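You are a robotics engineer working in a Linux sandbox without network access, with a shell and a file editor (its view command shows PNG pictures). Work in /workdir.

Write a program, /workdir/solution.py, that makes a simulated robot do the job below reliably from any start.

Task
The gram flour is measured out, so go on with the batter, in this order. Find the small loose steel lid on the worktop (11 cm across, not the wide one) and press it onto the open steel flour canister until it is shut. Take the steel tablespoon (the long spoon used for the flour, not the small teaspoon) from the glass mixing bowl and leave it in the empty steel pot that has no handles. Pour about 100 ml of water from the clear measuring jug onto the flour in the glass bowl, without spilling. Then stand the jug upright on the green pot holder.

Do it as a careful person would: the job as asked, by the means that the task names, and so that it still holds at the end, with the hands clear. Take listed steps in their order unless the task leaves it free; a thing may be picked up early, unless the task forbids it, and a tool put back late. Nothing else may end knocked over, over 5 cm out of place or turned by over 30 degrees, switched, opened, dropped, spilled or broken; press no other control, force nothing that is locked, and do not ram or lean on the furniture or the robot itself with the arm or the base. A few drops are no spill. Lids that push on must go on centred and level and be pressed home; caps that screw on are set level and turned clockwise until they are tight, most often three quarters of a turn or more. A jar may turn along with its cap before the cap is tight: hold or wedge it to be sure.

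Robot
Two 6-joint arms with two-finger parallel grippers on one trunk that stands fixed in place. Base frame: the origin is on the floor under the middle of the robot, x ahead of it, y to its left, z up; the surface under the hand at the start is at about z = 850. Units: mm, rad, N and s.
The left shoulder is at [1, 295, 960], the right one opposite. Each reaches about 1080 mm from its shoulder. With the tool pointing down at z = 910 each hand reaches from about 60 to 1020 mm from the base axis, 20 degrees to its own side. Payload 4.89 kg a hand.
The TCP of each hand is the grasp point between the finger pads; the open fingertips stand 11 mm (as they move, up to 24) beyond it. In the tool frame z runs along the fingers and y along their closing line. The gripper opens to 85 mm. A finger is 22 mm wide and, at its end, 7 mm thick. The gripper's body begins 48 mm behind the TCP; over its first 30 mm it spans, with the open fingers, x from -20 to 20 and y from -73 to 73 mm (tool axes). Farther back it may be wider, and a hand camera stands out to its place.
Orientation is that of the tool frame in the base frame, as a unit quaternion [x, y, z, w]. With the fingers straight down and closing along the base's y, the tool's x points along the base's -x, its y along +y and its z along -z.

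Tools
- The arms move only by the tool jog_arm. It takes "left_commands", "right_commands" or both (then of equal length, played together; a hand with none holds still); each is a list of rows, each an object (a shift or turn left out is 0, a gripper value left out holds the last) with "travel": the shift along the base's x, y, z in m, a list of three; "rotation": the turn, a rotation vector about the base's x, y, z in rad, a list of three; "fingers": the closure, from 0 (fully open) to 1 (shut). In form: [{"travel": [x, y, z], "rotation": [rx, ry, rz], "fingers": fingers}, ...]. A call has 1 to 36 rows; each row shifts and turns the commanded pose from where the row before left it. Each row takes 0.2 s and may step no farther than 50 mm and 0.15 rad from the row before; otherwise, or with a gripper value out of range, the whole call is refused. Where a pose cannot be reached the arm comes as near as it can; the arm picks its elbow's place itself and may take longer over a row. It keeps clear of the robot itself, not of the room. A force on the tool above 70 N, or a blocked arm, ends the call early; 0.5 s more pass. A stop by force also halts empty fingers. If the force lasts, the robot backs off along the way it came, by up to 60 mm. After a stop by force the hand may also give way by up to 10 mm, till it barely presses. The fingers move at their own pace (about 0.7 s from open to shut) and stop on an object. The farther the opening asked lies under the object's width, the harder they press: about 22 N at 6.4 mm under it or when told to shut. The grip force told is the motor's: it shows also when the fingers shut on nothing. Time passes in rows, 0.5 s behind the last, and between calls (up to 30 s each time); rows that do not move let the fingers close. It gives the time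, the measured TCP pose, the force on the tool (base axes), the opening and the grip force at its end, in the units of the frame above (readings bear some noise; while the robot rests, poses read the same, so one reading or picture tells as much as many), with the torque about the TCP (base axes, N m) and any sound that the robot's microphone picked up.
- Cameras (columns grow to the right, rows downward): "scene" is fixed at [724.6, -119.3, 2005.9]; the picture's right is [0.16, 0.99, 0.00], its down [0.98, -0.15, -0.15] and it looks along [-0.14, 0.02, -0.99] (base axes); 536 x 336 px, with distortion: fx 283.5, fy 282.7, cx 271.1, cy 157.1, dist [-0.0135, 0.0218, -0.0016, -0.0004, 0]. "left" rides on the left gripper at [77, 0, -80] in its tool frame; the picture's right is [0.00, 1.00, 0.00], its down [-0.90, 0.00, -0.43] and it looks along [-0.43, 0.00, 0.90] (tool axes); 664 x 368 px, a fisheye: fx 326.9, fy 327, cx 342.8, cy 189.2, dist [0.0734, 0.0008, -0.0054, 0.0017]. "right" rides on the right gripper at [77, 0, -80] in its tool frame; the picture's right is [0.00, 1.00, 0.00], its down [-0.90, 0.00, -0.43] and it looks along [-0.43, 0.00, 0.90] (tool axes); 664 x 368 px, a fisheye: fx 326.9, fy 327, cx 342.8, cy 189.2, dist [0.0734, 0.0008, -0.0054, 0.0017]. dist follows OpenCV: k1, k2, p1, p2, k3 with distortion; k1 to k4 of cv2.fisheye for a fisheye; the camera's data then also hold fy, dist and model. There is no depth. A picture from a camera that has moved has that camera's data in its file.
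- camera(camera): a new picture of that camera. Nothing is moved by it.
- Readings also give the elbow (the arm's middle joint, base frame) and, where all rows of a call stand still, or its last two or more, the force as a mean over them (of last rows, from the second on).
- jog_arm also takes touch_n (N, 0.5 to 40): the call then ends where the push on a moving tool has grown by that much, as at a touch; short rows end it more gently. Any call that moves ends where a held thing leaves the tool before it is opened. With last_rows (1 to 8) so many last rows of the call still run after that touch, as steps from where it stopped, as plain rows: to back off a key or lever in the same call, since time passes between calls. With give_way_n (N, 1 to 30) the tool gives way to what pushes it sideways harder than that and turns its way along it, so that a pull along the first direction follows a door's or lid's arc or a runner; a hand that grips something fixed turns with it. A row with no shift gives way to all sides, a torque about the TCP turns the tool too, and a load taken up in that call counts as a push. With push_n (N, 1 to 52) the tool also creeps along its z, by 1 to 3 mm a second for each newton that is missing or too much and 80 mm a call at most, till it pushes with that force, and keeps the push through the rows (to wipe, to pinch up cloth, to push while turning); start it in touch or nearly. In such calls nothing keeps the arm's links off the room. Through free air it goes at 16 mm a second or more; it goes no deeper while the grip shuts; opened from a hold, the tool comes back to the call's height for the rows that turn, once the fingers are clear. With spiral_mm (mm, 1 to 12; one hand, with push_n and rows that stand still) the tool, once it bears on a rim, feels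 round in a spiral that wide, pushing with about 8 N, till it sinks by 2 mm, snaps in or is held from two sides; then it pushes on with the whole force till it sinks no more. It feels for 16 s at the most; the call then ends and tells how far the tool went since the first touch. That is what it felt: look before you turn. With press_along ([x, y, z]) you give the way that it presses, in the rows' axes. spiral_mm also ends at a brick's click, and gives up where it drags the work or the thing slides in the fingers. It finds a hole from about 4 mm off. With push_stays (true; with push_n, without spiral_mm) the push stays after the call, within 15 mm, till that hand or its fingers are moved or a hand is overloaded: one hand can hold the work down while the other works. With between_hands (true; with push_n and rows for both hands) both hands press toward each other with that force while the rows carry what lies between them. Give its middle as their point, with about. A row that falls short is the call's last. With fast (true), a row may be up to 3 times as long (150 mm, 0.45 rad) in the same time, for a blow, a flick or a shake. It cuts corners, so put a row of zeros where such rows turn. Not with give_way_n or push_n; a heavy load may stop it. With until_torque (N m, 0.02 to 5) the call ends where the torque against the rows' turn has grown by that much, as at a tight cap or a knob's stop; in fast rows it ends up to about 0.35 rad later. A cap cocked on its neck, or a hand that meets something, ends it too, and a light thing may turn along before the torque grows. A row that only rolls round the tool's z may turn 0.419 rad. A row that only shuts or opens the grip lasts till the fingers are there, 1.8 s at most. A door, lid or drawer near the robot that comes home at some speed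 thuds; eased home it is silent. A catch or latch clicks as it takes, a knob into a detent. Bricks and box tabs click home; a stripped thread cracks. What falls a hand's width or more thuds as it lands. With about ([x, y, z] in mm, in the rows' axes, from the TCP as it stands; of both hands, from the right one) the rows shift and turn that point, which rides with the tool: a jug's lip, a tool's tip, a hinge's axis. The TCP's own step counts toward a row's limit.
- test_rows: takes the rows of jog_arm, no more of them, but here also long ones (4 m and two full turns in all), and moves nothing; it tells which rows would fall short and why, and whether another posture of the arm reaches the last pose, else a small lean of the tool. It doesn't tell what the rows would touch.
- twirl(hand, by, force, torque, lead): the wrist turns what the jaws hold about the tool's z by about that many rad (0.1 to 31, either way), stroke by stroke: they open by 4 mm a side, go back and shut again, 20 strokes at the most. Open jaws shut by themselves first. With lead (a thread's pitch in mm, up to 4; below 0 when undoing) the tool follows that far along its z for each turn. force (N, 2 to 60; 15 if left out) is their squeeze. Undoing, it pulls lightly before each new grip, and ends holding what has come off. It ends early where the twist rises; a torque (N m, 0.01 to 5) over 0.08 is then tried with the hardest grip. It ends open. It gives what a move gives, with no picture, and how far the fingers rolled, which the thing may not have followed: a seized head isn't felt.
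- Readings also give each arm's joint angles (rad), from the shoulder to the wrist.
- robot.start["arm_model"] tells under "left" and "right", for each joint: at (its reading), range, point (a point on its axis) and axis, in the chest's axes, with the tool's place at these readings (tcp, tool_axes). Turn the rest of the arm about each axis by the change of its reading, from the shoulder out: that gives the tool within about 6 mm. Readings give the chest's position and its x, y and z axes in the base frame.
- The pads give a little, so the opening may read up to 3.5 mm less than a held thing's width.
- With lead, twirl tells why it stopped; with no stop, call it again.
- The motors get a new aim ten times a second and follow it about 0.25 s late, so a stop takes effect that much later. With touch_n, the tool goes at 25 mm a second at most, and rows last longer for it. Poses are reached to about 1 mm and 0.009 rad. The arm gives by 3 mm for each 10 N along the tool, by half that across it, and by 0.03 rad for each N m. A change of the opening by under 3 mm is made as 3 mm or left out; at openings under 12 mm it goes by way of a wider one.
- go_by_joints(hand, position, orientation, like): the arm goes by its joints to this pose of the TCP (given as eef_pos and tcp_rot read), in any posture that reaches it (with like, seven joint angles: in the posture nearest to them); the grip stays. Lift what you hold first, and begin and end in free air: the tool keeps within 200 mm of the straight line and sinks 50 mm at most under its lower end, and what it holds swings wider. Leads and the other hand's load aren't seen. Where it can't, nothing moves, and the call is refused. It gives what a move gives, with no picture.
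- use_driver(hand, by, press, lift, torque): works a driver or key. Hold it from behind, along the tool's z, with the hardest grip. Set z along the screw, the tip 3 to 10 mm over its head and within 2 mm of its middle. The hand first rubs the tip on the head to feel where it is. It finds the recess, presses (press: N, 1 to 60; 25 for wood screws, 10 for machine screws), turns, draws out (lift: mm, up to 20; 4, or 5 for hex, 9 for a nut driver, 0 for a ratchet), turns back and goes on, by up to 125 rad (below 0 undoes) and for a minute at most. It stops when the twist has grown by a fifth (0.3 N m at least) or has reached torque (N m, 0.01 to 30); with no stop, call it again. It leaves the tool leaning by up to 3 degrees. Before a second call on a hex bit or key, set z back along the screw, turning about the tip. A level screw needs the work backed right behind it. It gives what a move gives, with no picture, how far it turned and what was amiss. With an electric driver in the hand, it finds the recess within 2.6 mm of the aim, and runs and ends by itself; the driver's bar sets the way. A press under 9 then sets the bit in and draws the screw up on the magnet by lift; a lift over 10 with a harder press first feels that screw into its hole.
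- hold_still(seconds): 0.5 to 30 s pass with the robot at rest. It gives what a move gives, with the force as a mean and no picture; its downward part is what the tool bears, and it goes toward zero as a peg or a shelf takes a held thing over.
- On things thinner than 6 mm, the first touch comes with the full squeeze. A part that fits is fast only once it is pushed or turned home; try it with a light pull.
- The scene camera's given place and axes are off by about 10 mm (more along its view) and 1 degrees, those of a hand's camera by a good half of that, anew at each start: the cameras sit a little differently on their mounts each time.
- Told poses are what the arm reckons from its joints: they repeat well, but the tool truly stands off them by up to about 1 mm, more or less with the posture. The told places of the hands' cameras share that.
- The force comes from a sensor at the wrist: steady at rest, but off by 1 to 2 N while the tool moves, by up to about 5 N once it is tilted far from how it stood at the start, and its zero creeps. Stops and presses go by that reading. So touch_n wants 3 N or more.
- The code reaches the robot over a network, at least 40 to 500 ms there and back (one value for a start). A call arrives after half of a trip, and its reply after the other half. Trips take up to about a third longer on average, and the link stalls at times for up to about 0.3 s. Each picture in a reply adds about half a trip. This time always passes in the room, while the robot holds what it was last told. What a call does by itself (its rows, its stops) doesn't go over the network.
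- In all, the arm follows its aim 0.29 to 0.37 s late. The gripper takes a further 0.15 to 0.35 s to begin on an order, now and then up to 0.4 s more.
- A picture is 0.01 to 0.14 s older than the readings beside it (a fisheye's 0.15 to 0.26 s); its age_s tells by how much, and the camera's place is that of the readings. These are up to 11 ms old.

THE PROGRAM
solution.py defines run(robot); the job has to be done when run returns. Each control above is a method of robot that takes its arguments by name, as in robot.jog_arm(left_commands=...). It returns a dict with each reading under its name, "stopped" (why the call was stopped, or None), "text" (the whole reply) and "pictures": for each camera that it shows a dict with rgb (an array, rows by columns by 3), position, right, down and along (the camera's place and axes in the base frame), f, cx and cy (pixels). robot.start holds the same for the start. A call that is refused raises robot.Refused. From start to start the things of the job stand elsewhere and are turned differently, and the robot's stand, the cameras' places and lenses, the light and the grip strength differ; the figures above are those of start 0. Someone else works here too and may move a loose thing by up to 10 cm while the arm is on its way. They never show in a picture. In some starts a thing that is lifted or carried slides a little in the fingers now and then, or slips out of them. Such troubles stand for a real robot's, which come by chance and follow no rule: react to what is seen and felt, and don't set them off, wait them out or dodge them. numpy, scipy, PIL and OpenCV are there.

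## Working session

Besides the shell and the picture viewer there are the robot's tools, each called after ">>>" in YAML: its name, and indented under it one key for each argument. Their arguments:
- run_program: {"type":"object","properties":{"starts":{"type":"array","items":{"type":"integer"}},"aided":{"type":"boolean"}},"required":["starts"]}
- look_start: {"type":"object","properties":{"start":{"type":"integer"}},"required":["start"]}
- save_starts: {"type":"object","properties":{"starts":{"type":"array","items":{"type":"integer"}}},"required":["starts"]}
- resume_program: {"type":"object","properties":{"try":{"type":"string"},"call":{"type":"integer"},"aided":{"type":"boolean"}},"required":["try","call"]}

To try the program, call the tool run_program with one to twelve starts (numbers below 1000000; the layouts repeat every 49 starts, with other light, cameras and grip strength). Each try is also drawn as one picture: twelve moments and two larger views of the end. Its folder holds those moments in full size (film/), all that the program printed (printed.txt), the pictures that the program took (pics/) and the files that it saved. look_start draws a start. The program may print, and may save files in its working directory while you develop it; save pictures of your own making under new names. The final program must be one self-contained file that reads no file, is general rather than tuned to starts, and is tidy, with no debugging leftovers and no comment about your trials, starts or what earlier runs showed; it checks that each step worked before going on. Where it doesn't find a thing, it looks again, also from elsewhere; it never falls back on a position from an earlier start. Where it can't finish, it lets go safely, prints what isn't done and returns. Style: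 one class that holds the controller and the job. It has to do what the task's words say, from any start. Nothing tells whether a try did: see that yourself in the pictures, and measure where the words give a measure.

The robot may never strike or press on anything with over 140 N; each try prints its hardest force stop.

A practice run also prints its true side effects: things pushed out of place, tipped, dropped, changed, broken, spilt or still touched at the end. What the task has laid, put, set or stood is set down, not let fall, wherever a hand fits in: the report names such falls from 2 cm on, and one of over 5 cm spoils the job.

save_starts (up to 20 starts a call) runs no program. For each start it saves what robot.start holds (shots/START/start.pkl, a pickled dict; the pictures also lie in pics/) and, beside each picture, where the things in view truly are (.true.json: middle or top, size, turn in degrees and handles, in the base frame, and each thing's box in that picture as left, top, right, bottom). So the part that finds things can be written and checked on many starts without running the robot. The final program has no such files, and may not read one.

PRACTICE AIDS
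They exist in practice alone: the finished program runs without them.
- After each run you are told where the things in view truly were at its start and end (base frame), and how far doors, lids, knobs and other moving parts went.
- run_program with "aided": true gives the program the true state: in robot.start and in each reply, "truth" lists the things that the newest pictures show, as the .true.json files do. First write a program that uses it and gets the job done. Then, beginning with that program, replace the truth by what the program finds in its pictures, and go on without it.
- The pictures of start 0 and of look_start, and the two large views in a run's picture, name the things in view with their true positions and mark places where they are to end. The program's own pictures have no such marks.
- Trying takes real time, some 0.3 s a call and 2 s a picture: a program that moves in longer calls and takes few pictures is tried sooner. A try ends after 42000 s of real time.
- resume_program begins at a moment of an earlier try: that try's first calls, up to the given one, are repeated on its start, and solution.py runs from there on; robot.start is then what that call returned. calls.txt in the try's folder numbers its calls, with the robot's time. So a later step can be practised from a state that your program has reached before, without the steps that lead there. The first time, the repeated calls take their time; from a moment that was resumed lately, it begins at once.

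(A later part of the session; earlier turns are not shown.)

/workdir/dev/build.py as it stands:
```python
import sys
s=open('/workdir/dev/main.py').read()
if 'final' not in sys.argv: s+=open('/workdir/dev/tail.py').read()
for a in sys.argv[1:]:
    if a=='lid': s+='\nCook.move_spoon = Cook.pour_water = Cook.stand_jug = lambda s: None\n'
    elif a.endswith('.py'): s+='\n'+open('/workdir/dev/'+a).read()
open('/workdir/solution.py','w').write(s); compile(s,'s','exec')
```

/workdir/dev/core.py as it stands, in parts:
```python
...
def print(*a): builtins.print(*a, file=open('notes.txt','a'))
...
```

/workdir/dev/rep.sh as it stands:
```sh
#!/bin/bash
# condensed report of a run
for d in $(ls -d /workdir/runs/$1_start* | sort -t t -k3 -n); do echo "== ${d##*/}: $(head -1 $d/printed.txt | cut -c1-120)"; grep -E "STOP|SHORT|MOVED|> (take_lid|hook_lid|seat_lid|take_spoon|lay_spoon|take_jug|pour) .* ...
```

>>> run_program:
  starts: [600,604,608,612,616,620,624,628,632,636,640,644]

```text
start 600: the program ran to its end; ended at 439 s after 257 calls; force stops 0; side effects: none; picture: runs/045_start600/film.png
truly, at the start (base frame, mm): gram flour canister middle [340.0, 124.0, 912.0], turned -35.0 degrees; steel tablespoon middle [868.0, -117.0, 905.0], turned -152.0 degrees; small steel pot middle [430.0, -60.0, 894.0], turned -90.0 degrees; measuring jug middle [716.0, -306.0, 922.0], turned -15.0 degrees; glass mixing bowl middle [902.0, -81.0, 890.0], turned -90.0 degrees; pot holder middle [367.0, -268.0, 856.0], turned -11.0 degrees; ladle middle [600.0, -50.0, 894.0], turned -86.0 degrees; gram flour canister lid middle [440.0, 310.0, 859.0], turned -90.0 degrees; chopped onion bowl middle [700.0, 150.0, 868.0], turned -90.0 degrees; chopped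 green chilli bowl middle [695.0, 55.0, 868.0], turned -90.0 degrees
truly, at the end (base frame, mm): gram flour canister middle [335.0, 130.0, 912.0], turned -33.0 degrees; steel tablespoon middle [409.0, -80.0, 904.0], turned -145.0 degrees; small steel pot middle [430.0, -60.0, 894.0], turned -89.0 degrees; measuring jug middle [368.0, -265.0, 933.0], turned 75.0 degrees; glass mixing bowl middle [902.0, -81.0, 890.0], turned -90.0 degrees; pot holder middle [367.0, -268.0, 856.0], turned -11.0 degrees
truly, parts that move: kitchen scale tare button slides from 0 (shut) to 2 (open) mm: -0 at the start, -0 to -0 on the way, -0 at the end; top brown cabinet drawer slides from 0 (shut) to 575 (open) mm: 0 at the start, 0 to 0 on the way, 0 at the end; big burner knob turns from 0 (shut) to 170 (open) degrees: 0 at the start, 0 to 0 on the way, 0 at the end; pot cupboard drawer slides from 0 (shut) to 575 (open) mm: 0 at the start, 0 to 0 on the way, 0 at the end
Poured about 97 ml.

start 604: the program ran to its end; ended at 506 s after 235 calls; force stops 0; side effects: none; picture: runs/045_start604/film.png
truly, at the start (base frame, mm): gram flour canister middle [447.0, 164.0, 912.0], turned -122.0 degrees; steel tablespoon middle [968.0, -117.0, 905.0], turned -152.0 degrees; small steel pot middle [450.0, -87.0, 894.0], turned -165.0 degrees; measuring jug middle [815.0, -265.0, 922.0], turned -125.0 degrees; glass mixing bowl middle [1002.0, -81.0, 890.0], turned -90.0 degrees; pot holder middle [481.0, -292.0, 856.0], turned -90.0 degrees; gram flour canister lid middle [540.0, 310.0, 859.0], turned -90.0 degrees
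truly, at the end (base frame, mm): gram flour canister middle [441.0, 173.0, 912.0], turned -121.0 degrees; steel tablespoon middle [429.0, -106.0, 904.0], turned -139.0 degrees; small steel pot middle [450.0, -87.0, 894.0], turned -165.0 degrees; measuring jug middle [474.0, -280.0, 933.0], turned 75.0 degrees; glass mixing bowl middle [1002.0, -81.0, 890.0], turned -90.0 degrees; pot holder middle [481.0, -292.0, 856.0], turned -90.0 degrees; gram flour canister lid middle [441.0, 173.0, 970.0], turned -89.0 degrees
truly, parts that move: kitchen scale tare button slides from 0 (shut) to 2 (open) mm: -0 at the start, -0 to -0 on the way, -0 at the end; top brown cabinet drawer slides from 0 (shut) to 575 (open) mm: 0 at the start, 0 to 0 on the way, 0 at the end; big burner knob turns from 0 (shut) to 170 (open) degrees: 0 at the start, 0 to 0 on the way, 0 at the end; pot cupboard drawer slides from 0 (shut) to 575 (open) mm: 0 at the start, 0 to 0 on the way, 0 at the end
Poured about 107 ml.

start 608: the program ran to its end; ended at 465 s after 238 calls; force stops 0; side effects: none; picture: runs/045_start608/film.png
truly, at the start (base frame, mm): gram flour canister middle [417.0, 146.0, 912.0], turned -85.0 degrees; steel tablespoon middle [868.0, -117.0, 905.0], turned -152.0 degrees; small steel pot middle [355.0, -97.0, 894.0], turned 73.0 degrees; measuring jug middle [715.0, -265.0, 922.0], turned -125.0 degrees; glass mixing bowl middle [902.0, -81.0, 890.0], turned -90.0 degrees; pot holder middle [383.0, -342.0, 856.0], turned -67.0 degrees; gram flour canister lid middle [440.0, 310.0, 859.0], turned -90.0 degrees; chopped onion bowl middle [700.0, 150.0, 868.0], turned -90.0 degrees; ladle middle [600.0, -50.0, 894.0], turned -86.0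 degrees; spice box lid middle [645.0, 360.0, 857.0], turned -90.0 degrees; chopped green chilli bowl middle [695.0, 55.0, 868.0], turned -90.0 degrees
truly, at the end (base frame, mm): gram flour canister middle [408.0, 149.0, 912.0], turned -88.0 degrees; steel tablespoon middle [337.0, -119.0, 904.0], turned -129.0 degrees; small steel pot middle [355.0, -97.0, 894.0], turned 73.0 degrees; measuring jug middle [384.0, -319.0, 933.0], turned 69.0 degrees; glass mixing bowl middle [902.0, -81.0, 890.0], turned -90.0 degrees; pot holder middle [383.0, -342.0, 856.0], turned -67.0 degrees; gram flour canister lid middle [408.0, 149.0, 970.0], turned -89.0 degrees
truly, parts that move: kitchen scale tare button slides from 0 (shut) to 2 (open) mm: -0 at the start, -0 to -0 on the way, -0 at the end; top brown cabinet drawer slides from 0 (shut) to 575 (open) mm: 0 at the start, 0 to 0 on the way, 0 at the end; big burner knob turns from 0 (shut) to 170 (open) degrees: 0 at the start, 0 to 0 on the way, 0 at the end; pot cupboard drawer slides from 0 (shut) to 575 (open) mm: 0 at the start, 0 to 0 on the way, 0 at the end
Poured about 86 ml.

start 612: the program ran to its end; ended at 531 s after 236 calls; force stops 0; side effects: none; picture: runs/045_start612/film.png
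truly, at the start (base frame, mm): gram flour canister middle [434.0, 169.0, 912.0], turned -90.0 degrees; steel tablespoon middle [868.0, -117.0, 905.0], turned -152.0 degrees; small steel pot middle [385.0, -11.0, 894.0], turned 37.0 degrees; measuring jug middle [793.0, -299.0, 922.0], turned 87.0 degrees; glass mixing bowl middle [902.0, -81.0, 890.0], turned -90.0 degrees; pot holder middle [389.0, -272.0, 856.0], turned 126.0 degrees; gram flour canister lid middle [440.0, 310.0, 859.0], turned -90.0 degrees; ladle middle [600.0, -50.0, 894.0], turned -86.0 degrees; spice box lid middle [645.0, 360.0, 857.0], turned -90.0 degrees; chopped onion bowl middle [700.0, 150.0, 868.0], turned -90.0 degrees; chopped green chilli bowl middle [695.0, 55.0, 868.0], turned -90.0 degrees; teaspoon middle [450.0, 500.0, 857.0], turned -90.0 degrees; chopped coriander bowl middle [705.0, -40.0, 868.0], turned -90.0 degrees
truly, at the end (base frame, mm): gram flour canister middle [425.0, 172.0, 912.0], turned -92.0 degrees; steel tablespoon middle [367.0, -33.0, 904.0], turned -130.0 degrees; small steel pot middle [385.0, -11.0, 894.0], turned 37.0 degrees; measuring jug middle [401.0, -253.0, 933.0], turned 77.0 degrees; glass mixing bowl middle [902.0, -81.0, 890.0], turned -90.0 degrees; pot holder middle [388.0, -272.0, 856.0], turned 126.0 degrees; gram flour canister lid middle [425.0, 172.0, 970.0], turned -92.0 degrees
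truly, parts that move: kitchen scale tare button slides from 0 (shut) to 2 (open) mm: -0 at the start, -0 to -0 on the way, -0 at the end; top brown cabinet drawer slides from 0 (shut) to 575 (open) mm: 0 at the start, 0 to 0 on the way, 0 at the end; big burner knob turns from 0 (shut) to 170 (open) degrees: 0 at the start, 0 to 0 on the way, 0 at the end; pot cupboard drawer slides from 0 (shut) to 575 (open) mm: 0 at the start, 0 to 0 on the way, 0 at the end
Poured about 100 ml.

start 616: the program ran to its end; ended at 417 s after 233 calls; force stops 0; side effects: none; picture: runs/045_start616/film.png
truly, at the start (base frame, mm): gram flour canister middle [536.0, 131.0, 912.0], turned 170.0 degrees; steel tablespoon middle [918.0, -167.0, 905.0], turned -152.0 degrees; small steel pot middle [471.0, -83.0, 894.0], turned -141.0 degrees; measuring jug middle [828.0, -350.0, 922.0], turned -2.0 degrees; glass mixing bowl middle [952.0, -131.0, 890.0], turned -90.0 degrees; pot holder middle [470.0, -420.0, 856.0], turned 2.0 degrees; ladle middle [650.0, -100.0, 894.0], turned -86.0 degrees; gram flour canister lid middle [490.0, 260.0, 859.0], turned -90.0 degrees; big burner knob middle [606.0, -640.0, 906.0], turned to 0.0 degrees (shut 0.0, open 170.0); steel kadai pan middle [795.0, -640.0, 1036.0], turned -65.0 degrees
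truly, at the end (base frame, mm): gram flour canister middle [546.0, 132.0, 912.0], turned 168.0 degrees; steel tablespoon middle [450.0, -102.0, 904.0], turned -140.0 degrees; small steel pot middle [471.0, -83.0, 894.0], turned -141.0 degrees; measuring jug middle [472.0, -419.0, 933.0], turned 77.0 degrees; glass mixing bowl middle [952.0, -131.0, 890.0], turned -90.0 degrees; pot holder middle [470.0, -420.0, 856.0], turned 2.0 degrees
truly, parts that move: big burner knob turns from 0 (shut) to 170 (open) degrees: 0 at the start, 0 to 0 on the way, 0 at the end; kitchen scale tare button slides from 0 (shut) to 2 (open) mm: -0 at the start, -0 to -0 on the way, -0 at the end
Poured about 105 ml.

start 620: the program ran to its end; ended at 491 s after 236 calls; force stops 0; side effects: none; picture: runs/045_start620/film.png
truly, at the start (base frame, mm): gram flour canister middle [423.0, 98.0, 912.0], turned 170.0 degrees; steel tablespoon middle [918.0, -167.0, 905.0], turned -152.0 degrees; small steel pot middle [460.0, -90.0, 894.0], turned 168.0 degrees; measuring jug middle [739.0, -347.0, 922.0], turned -178.0 degrees; glass mixing bowl middle [952.0, -131.0, 890.0], turned -90.0 degrees; pot holder middle [437.0, -365.0, 856.0], turned -128.0 degrees; gram flour canister lid middle [490.0, 260.0, 859.0], turned -90.0 degrees; chopped onion bowl middle [750.0, 100.0, 868.0], turned -90.0 degrees; spice box lid middle [695.0, 310.0, 857.0], turned -90.0 degrees; chopped green chilli bowl middle [745.0, 5.0, 868.0], turned -90.0 degrees; teaspoon middle [500.0, 450.0, 857.0], turned -90.0 degrees; ladle middle [650.0, -100.0, 894.0], turned -86.0 degrees; chopped coriander bowl middle [755.0, -90.0, 868.0], turned -90.0 degrees
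truly, at the end (base frame, mm): gram flour canister middle [416.0, 104.0, 912.0], turned 172.0 degrees; steel tablespoon middle [440.0, -107.0, 904.0], turned -139.0 degrees; small steel pot middle [462.0, -89.0, 894.0], turned 168.0 degrees; measuring jug middle [430.0, -343.0, 933.0], turned 79.0 degrees; glass mixing bowl middle [952.0, -131.0, 890.0], turned -90.0 degrees; pot holder middle [437.0, -365.0, 856.0], turned -128.0 degrees
truly, parts that move: kitchen scale tare button slides from 0 (shut) to 2 (open) mm: -0 at the start, -0 to -0 on the way, -0 at the end; top brown cabinet drawer slides from 0 (shut) to 575 (open) mm: 0 at the start, 0 to 0 on the way, 0 at the end; big burner knob turns from 0 (shut) to 170 (open) degrees: 0 at the start, 0 to 0 on the way, 0 at the end; pot cupboard drawer slides from 0 (shut) to 575 (open) mm: 0 at the start, 0 to 0 on the way, 0 at the end
Poured about 100 ml.

start 624: the program ran to its end; ended at 468 s after 238 calls; force stops 0; side effects: none; picture: runs/045_start624/film.png
truly, at the start (base frame, mm): gram flour canister middle [435.0, 208.0, 912.0], turned 36.0 degrees; steel tablespoon middle [968.0, -67.0, 905.0], turned -152.0 degrees; small steel pot middle [469.0, -33.0, 894.0], turned 103.0 degrees; measuring jug middle [834.0, -247.0, 922.0], turned -179.0 degrees; glass mixing bowl middle [1002.0, -31.0, 890.0], turned -90.0 degrees; pot holder middle [564.0, -300.0, 856.0], turned 121.0 degrees; ladle middle [700.0, 0.0, 894.0], turned -86.0 degrees; gram flour canister lid middle [540.0, 360.0, 859.0], turned -90.0 degrees; teaspoon middle [550.0, 550.0, 857.0], turned -90.0 degrees
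truly, at the end (base frame, mm): gram flour canister middle [432.0, 216.0, 912.0], turned 39.0 degrees; steel tablespoon middle [447.0, -52.0, 904.0], turned -139.0 degrees; small steel pot middle [469.0, -33.0, 894.0], turned 103.0 degrees; measuring jug middle [575.0, -279.0, 933.0], turned 90.0 degrees; glass mixing bowl middle [1002.0, -31.0, 890.0], turned -90.0 degrees; pot holder middle [563.0, -300.0, 856.0], turned 121.0 degrees; gram flour canister lid middle [432.0, 216.0, 970.0], turned -92.0 degrees
truly, parts that move: kitchen scale tare button slides from 0 (shut) to 2 (open) mm: -0 at the start, -0 to -0 on the way, -0 at the end; top brown cabinet drawer slides from 0 (shut) to 575 (open) mm: 0 at the start, 0 to 0 on the way, 0 at the end; big burner knob turns from 0 (shut) to 170 (open) degrees: 0 at the start, 0 to 0 on the way, 0 at the end; pot cupboard drawer slides from 0 (shut) to 575 (open) mm: 0 at the start, 0 to 0 on the way, 0 at the end
Poured about 108 ml.

start 628: the program ran to its end; ended at 417 s after 233 calls; force stops 0; side effects: none; picture: runs/045_start628/film.png
truly, at the start (base frame, mm): gram flour canister middle [563.0, 69.0, 912.0], turned -10.0 degrees; steel tablespoon middle [968.0, -167.0, 905.0], turned -152.0 degrees; small steel pot middle [451.0, -122.0, 894.0], turned 19.0 degrees; measuring jug middle [819.0, -356.0, 922.0], turned 164.0 degrees; glass mixing bowl middle [1002.0, -131.0, 890.0], turned -90.0 degrees; pot holder middle [536.0, -422.0, 856.0], turned 164.0 degrees; gram flour canister lid middle [540.0, 260.0, 859.0], turned -90.0 degrees; ladle middle [700.0, -100.0, 894.0], turned -86.0 degrees; chopped onion bowl middle [800.0, 100.0, 868.0], turned -90.0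 degrees; spice box lid middle [745.0, 310.0, 857.0], turned -90.0 degrees; teaspoon middle [550.0, 450.0, 857.0], turned -90.0 degrees; chopped green chilli bowl middle [795.0, 5.0, 868.0], turned -90.0 degrees
truly, at the end (base frame, mm): gram flour canister middle [557.0, 75.0, 912.0], turned -9.0 degrees; steel tablespoon middle [429.0, -141.0, 904.0], turned -141.0 degrees; small steel pot middle [451.0, -123.0, 894.0], turned 18.0 degrees; measuring jug middle [542.0, -397.0, 933.0], turned 83.0 degrees; glass mixing bowl middle [1002.0, -131.0, 890.0], turned -90.0 degrees; pot holder middle [535.0, -422.0, 856.0], turned 164.0 degrees
truly, parts that move: kitchen scale tare button slides from 0 (shut) to 2 (open) mm: -0 at the start, -0 to -0 on the way, -0 at the end; big burner knob turns from 0 (shut) to 170 (open) degrees: 0 at the start, 0 to 0 on the way, 0 at the end; pot cupboard drawer slides from 0 (shut) to 575 (open) mm: 0 at the start, 0 to 0 on the way, 0 at the end
Poured about 97 ml.

start 632: the program ran to its end; ended at 457 s after 236 calls; force stops 0; side effects: none; picture: runs/045_start632/film.png
truly, at the start (base frame, mm): gram flour canister middle [354.0, 119.0, 912.0], turned -123.0 degrees; steel tablespoon middle [868.0, -117.0, 905.0], turned -152.0 degrees; small steel pot middle [387.0, -92.0, 894.0], turned -147.0 degrees; measuring jug middle [865.0, -293.0, 922.0], turned 10.0 degrees; glass mixing bowl middle [902.0, -81.0, 890.0], turned -90.0 degrees; pot holder middle [362.0, -358.0, 856.0], turned -175.0 degrees; ladle middle [600.0, -50.0, 894.0], turned -86.0 degrees; gram flour canister lid middle [440.0, 310.0, 859.0], turned -90.0 degrees; big burner knob middle [556.0, -590.0,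 906.0], turned to 0.0 degrees (shut 0.0, open 170.0); steel kadai pan middle [745.0, -590.0, 1036.0], turned -65.0 degrees; chopped coriander bowl middle [705.0, -40.0, 868.0], turned -90.0 degrees
truly, at the end (base frame, mm): gram flour canister middle [352.0, 127.0, 912.0], turned -124.0 degrees; steel tablespoon middle [368.0, -114.0, 904.0], turned -131.0 degrees; small steel pot middle [386.0, -92.0, 894.0], turned -146.0 degrees; measuring jug middle [360.0, -332.0, 933.0], turned 89.0 degrees; glass mixing bowl middle [902.0, -81.0, 890.0], turned -90.0 degrees; pot holder middle [361.0, -358.0, 856.0], turned -174.0 degrees
truly, parts that move: big burner knob turns from 0 (shut) to 170 (open) degrees: 0 at the start, 0 to 0 on the way, 0 at the end; kitchen scale tare button slides from 0 (shut) to 2 (open) mm: -0 at the start, -0 to -0 on the way, -0 at the end; top brown cabinet drawer slides from 0 (shut) to 575 (open) mm: 0 at the start, 0 to 0 on the way, 0 at the end; second brown cabinet drawer slides from 0 (shut) to 575 (open) mm: 0 at the start, 0 to 0 on the way, 0 at the end; pot cupboard drawer slides from 0 (shut) to 575 (open) mm: 0 at the start, 0 to 0 on the way, 0 at the end
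Poured about 110 ml.

start 636: the program ran to its end; ended at 453 s after 234 calls; force stops 0; side effects: none; picture: runs/045_start636/film.png
truly, at the start (base frame, mm): gram flour canister middle [436.0, 104.0, 912.0], turned -144.0 degrees; steel tablespoon middle [868.0, -167.0, 905.0], turned -152.0 degrees; small steel pot middle [392.0, -103.0, 894.0], turned 124.0 degrees; measuring jug middle [744.0, -372.0, 922.0], turned -2.0 degrees; glass mixing bowl middle [902.0, -131.0, 890.0], turned -90.0 degrees; pot holder middle [408.0, -401.0, 856.0], turned -83.0 degrees; gram flour canister lid middle [440.0, 260.0, 859.0], turned -90.0 degrees; ladle middle [600.0, -100.0, 894.0], turned -86.0 degrees
truly, at the end (base frame, mm): gram flour canister middle [428.0, 105.0, 912.0], turned -141.0 degrees; steel tablespoon middle [371.0, -122.0, 904.0], turned -140.0 degrees; small steel pot middle [392.0, -103.0, 894.0], turned 124.0 degrees; measuring jug middle [399.0, -390.0, 933.0], turned 82.0 degrees; glass mixing bowl middle [902.0, -131.0, 890.0], turned -90.0 degrees; pot holder middle [408.0, -401.0, 856.0], turned -83.0 degrees
truly, parts that move: kitchen scale tare button slides from 0 (shut) to 2 (open) mm: -0 at the start, -0 to -0 on the way, -0 at the end; top brown cabinet drawer slides from 0 (shut) to 575 (open) mm: 0 at the start, 0 to 0 on the way, 0 at the end; big burner knob turns from 0 (shut) to 170 (open) degrees: 0 at the start, 0 to 0 on the way, 0 at the end; pot cupboard drawer slides from 0 (shut) to 575 (open) mm: 0 at the start, 0 to 0 on the way, 0 at the end
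Poured about 99 ml.

start 640: the program ran to its end; ended at 451 s after 235 calls; force stops 0; side effects: none; picture: runs/045_start640/film.png
truly, at the start (base frame, mm): gram flour canister middle [419.0, 155.0, 912.0], turned 129.0 degrees; steel tablespoon middle [918.0, -117.0, 905.0], turned -152.0 degrees; small steel pot middle [441.0, -63.0, 894.0], turned -150.0 degrees; measuring jug middle [860.0, -293.0, 922.0], turned 84.0 degrees; glass mixing bowl middle [952.0, -81.0, 890.0], turned -90.0 degrees; pot holder middle [429.0, -364.0, 856.0], turned 48.0 degrees; ladle middle [650.0, -50.0, 894.0], turned -86.0 degrees; gram flour canister lid middle [490.0, 310.0, 859.0], turned -90.0 degrees; chopped onion bowl middle [750.0, 150.0, 868.0], turned -90.0 degrees; chopped green chilli bowl middle [745.0, 55.0, 868.0], turned -90.0 degrees; chopped coriander bowl middle [755.0, -40.0, 868.0], turned -90.0 degrees; spice box lid middle [695.0, 360.0, 857.0], turned -90.0 degrees; steel kadai pan middle [795.0, -590.0, 1036.0], turned -65.0 degrees; big burner knob middle [606.0, -590.0, 906.0], turned to 0.0 degrees (shut 0.0, open 170.0)
truly, at the end (base frame, mm): gram flour canister middle [412.0, 163.0, 912.0], turned 131.0 degrees; steel tablespoon middle [420.0, -83.0, 904.0], turned -140.0 degrees; small steel pot middle [441.0, -63.0, 894.0], turned -150.0 degrees; measuring jug middle [441.0, -359.0, 933.0], turned 78.0 degrees; glass mixing bowl middle [952.0, -81.0, 890.0], turned -90.0 degrees; pot holder middle [430.0, -364.0, 856.0], turned 48.0 degrees; gram flour canister lid middle [412.0, 163.0, 970.0], turned -90.0 degrees
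truly, parts that move: big burner knob turns from 0 (shut) to 170 (open) degrees: 0 at the start, 0 to 0 on the way, 0 at the end; kitchen scale tare button slides from 0 (shut) to 2 (open) mm: -0 at the start, -0 to -0 on the way, -0 at the end; top brown cabinet drawer slides from 0 (shut) to 575 (open) mm: 0 at the start, 0 to 0 on the way, 0 at the end; pot cupboard drawer slides from 0 (shut) to 575 (open) mm: 0 at the start, 0 to 0 on the way, 0 at the end
Poured about 96 ml.

start 644: the program ran to its end; ended at 428 s after 235 calls; force stops 0; side effects: none; picture: runs/045_start644/film.png
truly, at the start (base frame, mm): gram flour canister middle [501.0, 120.0, 912.0], turned -178.0 degrees; steel tablespoon middle [918.0, -117.0, 905.0], turned -152.0 degrees; small steel pot middle [439.0, -60.0, 894.0], turned -21.0 degrees; measuring jug middle [765.0, -265.0, 922.0], turned -125.0 degrees; glass mixing bowl middle [952.0, -81.0, 890.0], turned -90.0 degrees; pot holder middle [508.0, -346.0, 856.0], turned -114.0 degrees; ladle middle [650.0, -50.0, 894.0], turned -86.0 degrees; gram flour canister lid middle [490.0, 310.0, 859.0], turned -90.0 degrees; big burner knob middle [606.0, -590.0, 906.0], turned to 0.0 degrees (shut 0.0, open 170.0)
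truly, at the end (base frame, mm): gram flour canister middle [494.0, 126.0, 912.0], turned 179.0 degrees; steel tablespoon middle [417.0, -77.0, 904.0], turned -142.0 degrees; small steel pot middle [439.0, -60.0, 894.0], turned -21.0 degrees; measuring jug middle [501.0, -325.0, 933.0], turned 80.0 degrees; glass mixing bowl middle [953.0, -81.0, 890.0], turned -90.0 degrees; pot holder middle [508.0, -346.0, 856.0], turned -114.0 degrees
truly, parts that move: big burner knob turns from 0 (shut) to 170 (open) degrees: 0 at the start, 0 to 0 on the way, 0 at the end; kitchen scale tare button slides from 0 (shut) to 2 (open) mm: -0 at the start, -0 to -0 on the way, -0 at the end; pot cupboard drawer slides from 0 (shut) to 575 (open) mm: 0 at the start, 0 to 0 on the way, 0 at the end
Poured about 98 ml.
```

```bash
cd /workdir/dev; ./rep.sh 045 5; ls ../runs/045_start600 ../runs/045_start600/film; for s in 600 604 608 612 616 620 624 628 632 636 640 644; do echo $s $(grep -c -i snap ../runs/045_start$s/notes.txt) $(grep -i "touch close_canister/press_lid" ../runs/045_start$s/notes.txt | awk '{print $5}'); done
```

```text
== 045_start600: Poured about 97 ml.
  292 STOP pour_water/pour/carry_jug/carry/carry_along  12 (right hand): LEFT;  z 1319.7 1056.4 w0.0
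  298 > pour #55 ([901.2 -80.3 850. ] 61.85) = False  w32.1 
   ml: 419 416 415 322 | tilt 61.85F 61.85T | jugs 2
== 045_start604: Poured about 107 ml.
   ml: 435 432 327 | tilt 61.13T | jugs 2
== 045_start608: Poured about 86 ml.
   ml: 423 424 337 | tilt 61.67T | jugs 2
== 045_start612: Poured about 100 ml.
   ml: 465 465 365 | tilt 59.75T | jugs 2
== 045_start616: Poured about 105 ml.
   ml: 368 363 263 | tilt 64.17T | jugs 2
== 045_start620: Poured about 100 ml.
   ml: 370 372 269 | tilt 64.11T | jugs 2
== 045_start624: Poured about 108 ml.
  387 > pour #56 ([1001.9  -30.4  850. ] 62.46) = False  w32.4 
   ml: 406 403 297 | tilt 62.46F | jugs 2
== 045_start628: Poured about 97 ml.
   ml: 443 445 346 | tilt 60.72T | jugs 2
== 045_start632: Poured about 110 ml.
   ml: 432 430 321 | tilt 61.25T | jugs 2
== 045_start636: Poured about 99 ml.
   ml: 346 345 247 | tilt 65.20T | jugs 2
== 045_start640: Poured about 96 ml.
   ml: 342 342 246 | tilt 65.36T | jugs 2
== 045_start644: Poured about 98 ml.
   ml: 422 423 324 | tilt 61.69T | jugs 2
../runs/045_start600:
calls.txt
film
film.png
held.txt
lid.txt
log.pkl
notes.txt
pics
printed.txt
solution.py

../runs/045_start600/film:
00_0s.png
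01_21s.png
02_51s.png
03_70s.png
04_97s.png
05_124s.png
06_155s.png
07_194s.png
08_247s.png
09_295s.png
10_370s.png
11_439s.png
600 1
604 1
608 1
612 1
616 1
620 1
624 1
628 1
632 1
636 1
640 1
644 1
```

View /workdir/runs/045_start600/film.png

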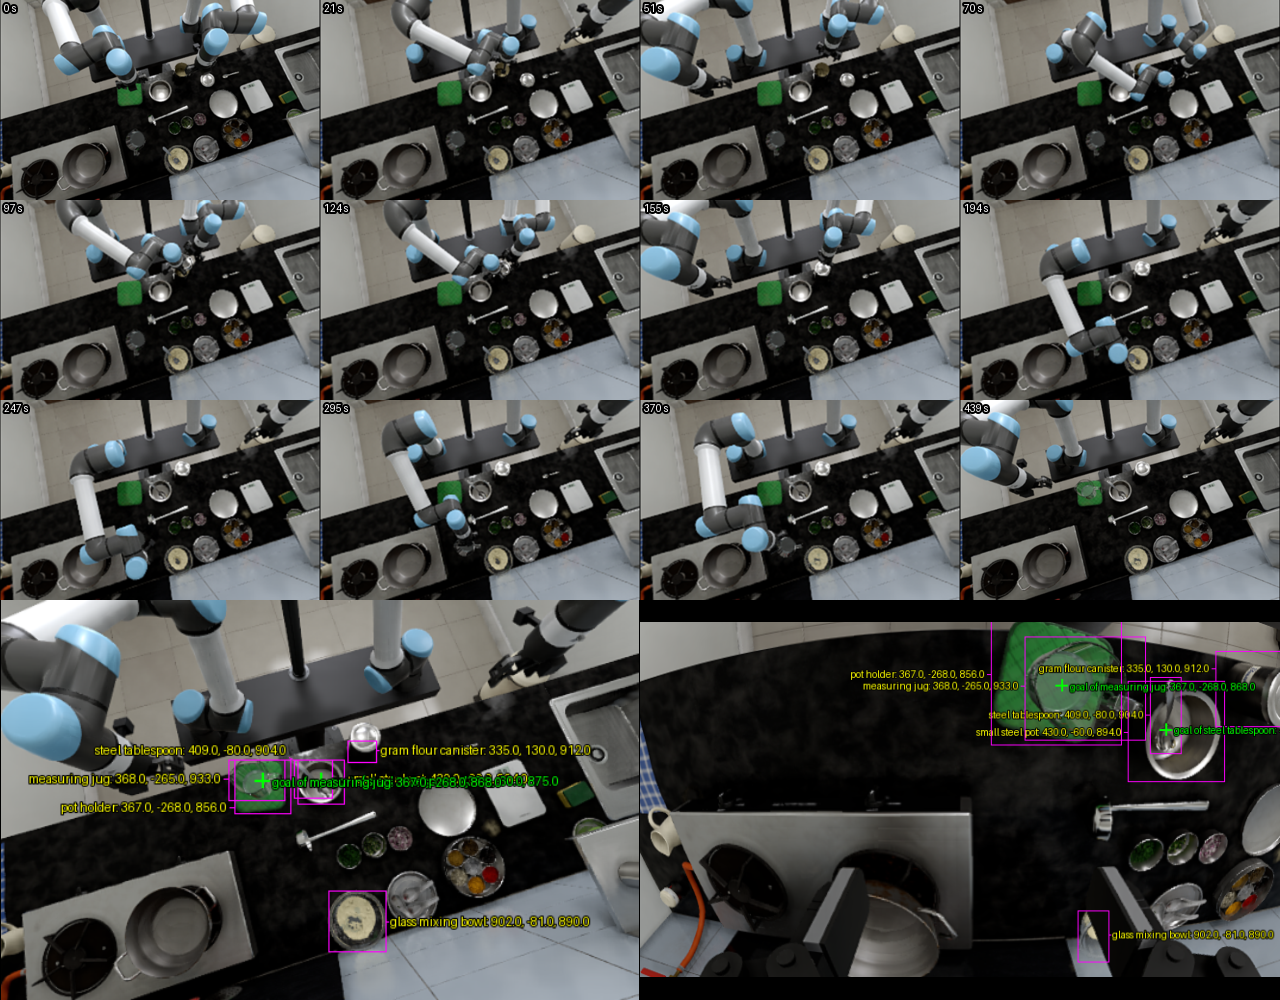

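```bash
cd /workdir/runs; echo "full runs: $(ls -d 0{22,23,29,30,33,38,40,41,43,45}_start*/notes.txt 2>/dev/null | wc -l)"; grep -H -E "STOP.*(spoon)" 0*/notes.txt | sed -e 's/stopped in row//' -e 's/the held thing left the tool/LEFT/' -e 's/.notes.txt//' | cut -c1-170 | head -20; echo ---; grep -H -E "> (take_spoon|lay_spoon) .*= (False|None)" 0*/notes.txt | sed -e 's/.notes.txt//' | cut -c1-130 | head -20; echo ---; grep -H -E "STOP.*close_canister.*left the tool" 0{30,33,38,40,41,43,45}*/notes.txt | sed -e 's/stopped in row//' -e 's/the held thing left the tool/LEFT/' -e 's/.notes.txt//' | cut -c1-170 | head; echo ---; grep -H -E "STOP.*(pour_water|stand_jug).*left the tool" 0{29,30,33,38,40,41,43,45}*/notes.txt | sed -e 's/stopped in row//' -e 's/the held thing left the tool/LEFT/' -e 's/.notes.txt//' | cut -c1-170 | head -20; cat ../dev/tail.py
```

```text
full runs: 109
---
040_start486:  322 > lay_spoon #47  = False T[538, -287, 1144] y-128 t30 w16.4 
040_start486:  381 > take_spoon #53  = None T[555, -271, 860] y-134 t22 w47.2 
040_start486:  408 > take_spoon #59  = None T[555, -271, 860] y-134 t22 w47.2 
040_start486:  435 > take_spoon #65  = None T[555, -271, 860] y-134 t22 w47.2 
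040_start486:  461 > take_spoon #71  = None T[555, -271, 860] y-134 t22 w47.2 
---
---
029_start36:  349 STOP pour_water/pour/carry/carry_along  7 (right hand): LEFT; t z 1319.6 1121.6 w0.0
041_start506:  444 STOP pour_water/pour/carry_jug/carry/carry_along  10 (right hand): LEFT;  z 1320.4 1088.6 w0.0
043_start562:  366 STOP pour_water/pour/carry_jug/carry/carry_along  13 (right hand): LEFT;  z 1320.2 1066.7 w0.0
045_start600:  292 STOP pour_water/pour/carry_jug/carry/carry_along  12 (right hand): LEFT;  z 1319.7 1056.4 w0.0


# ---- dev logging ----
import builtins, pickle, sys, traceback, time
np.set_printoptions(precision=1, suppress=True, linewidth=200)
LOG, TRUTH, CUR = [], {}, {}
NAMES = {'lid': 'gram flour canister lid', 'canister': 'gram flour canister', 'pot': 'small steel pot', 'bowl': 'glass mixing bowl', 'spoon': 'steel tablespoon', 'jug': 'measuring jug', 'pot holder': 'pot holder'}
def note(*a): builtins.print('%5.0f' % CUR['c'].state['time_s'], *a, file=open('notes.txt', 'a'))
def short(v):
    if isinstance(v, (tuple, list)): return '(' + ' '.join(short(x) for x in v) + ')'
    if isinstance(v, np.ndarray): return str(v) if v.ndim == 1 else 'M'
    if isinstance(v, dict): return 'V'
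    if isinstance(v, (float, np.floating)): return '%.2f' % v
    return str(v)[:30]
def true(n):
    t = TRUTH.get(NAMES[n]); return '' if not t else 'T%s y%d t%d' % ([int(x) for x in t['centre']], t['yaw'], t['tilt'])
class Spy:
    def __init__(s, r): s.r = r; s.start = r.start; s.Refused = r.Refused
    def see(s, reply):
        t = reply.get('truth') or []
        for t in (t['things'] if isinstance(t, dict) else t):
            o = TRUTH.get(t['name']); TRUTH[t['name']] = t
            if o and t['name'] not in ('soup spoon', NAMES['lid'], NAMES['spoon'], NAMES['jug']) and np.linalg.norm(np.array(o['centre']) - t['centre']) > 3: note('MOVED', t['name'], o['centre'], t['centre'])
        who = '/'.join(f.name for f in traceback.extract_stack()[:-2] if f.name in TOPS)
        if reply.get('stopped'): note('STOP' if 'as much as' not in reply['stopped'] else 'touch', who, reply['stopped'][:62] if 'as much as' not in reply['stopped'] else '', 'z %.1f %.1f' % (reply['left_eef_pos'][2], reply['right_eef_pos'][2]), 'w%.1f' % reply['right_gripper_width'])
        x = [l for l in reply['text'].split('\n') if not l.startswith(('left', 'right', 'chest', 'time', 'stopped', 'taken', 'truth')) and l]
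        if x: note('TEXT', who, str(x)[:200])
        return reply
    def jog_arm(s, **k): return s.see(s.r.jog_arm(**k))
    def test_rows(s, **k):
        r = s.r.test_rows(**k); note('test', r['text'][:150]); return r
    def camera(s, **k): return s.see(s.r.camera(**k))
    def __getattr__(s, n): return getattr(s.r, n)
TOPS = {n for n in dir(Cook) if n not in ('work', 'rows', 'play', 'move', 'shift', 'view', 'close_canister', 'move_spoon', 'steer_lid') and not n.startswith('_')}
_view = Cook.view
def view(self, camera):
    v = _view(self, camera); p = self.state['pictures'][camera]
    who = '/'.join(f.name for f in traceback.extract_stack()[:-1] if f.name in TOPS)
    LOG.append(dict(tag=who, cam=camera, mount=self.mount[camera], at=dict(self.at), spout=self.spout, sides=dict(self.sides), lid=self.lid, pic={k: x for k, x in p.items() if k != 'rgb'}, truth=dict(TRUTH), read={k: x for k, x in self.state.items() if k not in ('pictures', 'truth', 'arm_model', 'text')}))
    v['n'] = len(LOG) - 1
    return v
Cook.view = view
_play = Cook.play
def play(self, paths, *a, **k):
    r = _play(self, paths, *a, **k)
    if self.lid is not None:
        ax = heading(self.sides['right']); B = np.array([ax, np.cross(Z, ax), Z]); c = self.lid[0]; q = self.state
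        builtins.print('%5.0f' % q['time_s'], traceback.extract_stack()[-3].name[:9].ljust(9), 'z%.0f t%.1f' % (c[2], self.lid[1]), 'L', B @ (self.pose('left')[0] - c), 'R', B @ (self.pose('right')[0] - c), 'F', B @ self.force('left'), B @ self.force('right'), 'w', q['left_gripper_width'], q['right_gripper_width'], 'g', q['left_grip_force'], q['right_grip_force'], 'STOP' if r else '', file=open('lid.txt', 'a'))
    if self.lid is None and self.holds(): builtins.print('%5.0f' % self.state['time_s'], '/'.join(f.name for f in traceback.extract_stack() if f.name in TOPS)[-40:], self.pose('right')[0], 'w', self.width(), 'F', self.force('right'), 'T', self.state['right_wrist_torque'], file=open('held.txt', 'a'))
    for h in paths:
        gap = np.linalg.norm(self.pose(h)[0] - paths[h][-1][0])
        if r in (None, 'out of reach') and gap > (8 if self.lid is None else 14) and 'push_n' not in k: note('SHORT', h, round(gap), '/'.join(f.name for f in traceback.extract_stack() if f.name in TOPS), paths[h][-1][0])
    return r
Cook.play = play
def spy(owner, name, thing=None, args=0):
    f = getattr(owner, name) if owner else globals()[name]
    def g(*a, **k):
        r = f(*a, **k); n = thing(a) if callable(thing) else thing
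        note(' ' if not owner else '>', name, '#%d' % (len(LOG) - 1), short(a[bool(owner):bool(owner) + args]) if args else '', '=', short(r), true(n) if n else '', 'w%.1f' % CUR['c'].width() if owner and n in ('jug', 'spoon') else '', '')
        if name == 'take_lid': note('side', CUR['c'].sides['right'])
        return r
    setattr(owner, name, g) if owner else globals().__setitem__(name, g)
spy(None, 'spot', lambda a: a[0], 1); spy(None, 'fit_mount'); spy(None, 'fit_lid', 'lid'); spy(None, 'spot_handle', 'spoon'); spy(None, 'water_in_jug'); spy(None, 'fit_jug', 'jug')
for n, t, k in (('take_lid', 'lid', 0), ('hook_lid', 'lid', 0), ('seat_lid', 'lid', 0), ('press_lid', 'lid', 0), ('take_spoon', 'spoon', 0), ('lay_spoon', 'spoon', 0), ('take_jug', 'jug', 0), ('shift_jug', 'jug', 1), ('pour', 'jug', 2), ('survey', None, 1)):
    if hasattr(Cook, n): spy(Cook, n, t, k)
def run(robot):
    c = CUR['c'] = Cook(Spy(robot))
    try: c.work()
    finally: pickle.dump(LOG, open('log.pkl', 'wb'))
```

```bash
cd /workdir/dev; python3 build.py final; cd ..; cmp solution.py dev/main.py && echo "final == main"; python3 - <<'E'
import ast,re
s=open('/workdir/solution.py').read(); t=ast.parse(s)
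names=[n.name for n in ast.walk(t) if isinstance(n,ast.FunctionDef)]+[x.id for n in t.body if isinstance(n,ast.Assign) for x in ast.walk(n.targets[0]) if isinstance(x,ast.Name)]
print('used once:',[n for n in set(names) if len(re.findall(r'\b'+n+r'\b',s))<2])
print('classes:',[n.name for n in ast.walk(t) if isinstance(n,ast.ClassDef)])
print('suspect:',[l.strip() for l in s.split('\n') if re.search(r'open\(|truth|pickle|imwrite|trial|debug|TODO|start \d|run \d',l)])
print('prints:',[l.strip()[:70] for l in s.split('\n') if 'print(' in l])
E
python3 -m pyflakes solution.py 2>&1 | head -3; md5sum solution.py
```

```text
final == main
used once: ['Y', '__init__']
classes: ['Cook']
suspect: []
prints: ['print(f"Stopped: {trouble}. Not done: {\'; \'.join(task for _, task in s', 'print(f"Poured about {full - water:.0f} ml.")']
python3.13: No module named pyflakes
d419d2351ae3af18e61763f9ea46d150  solution.py
```

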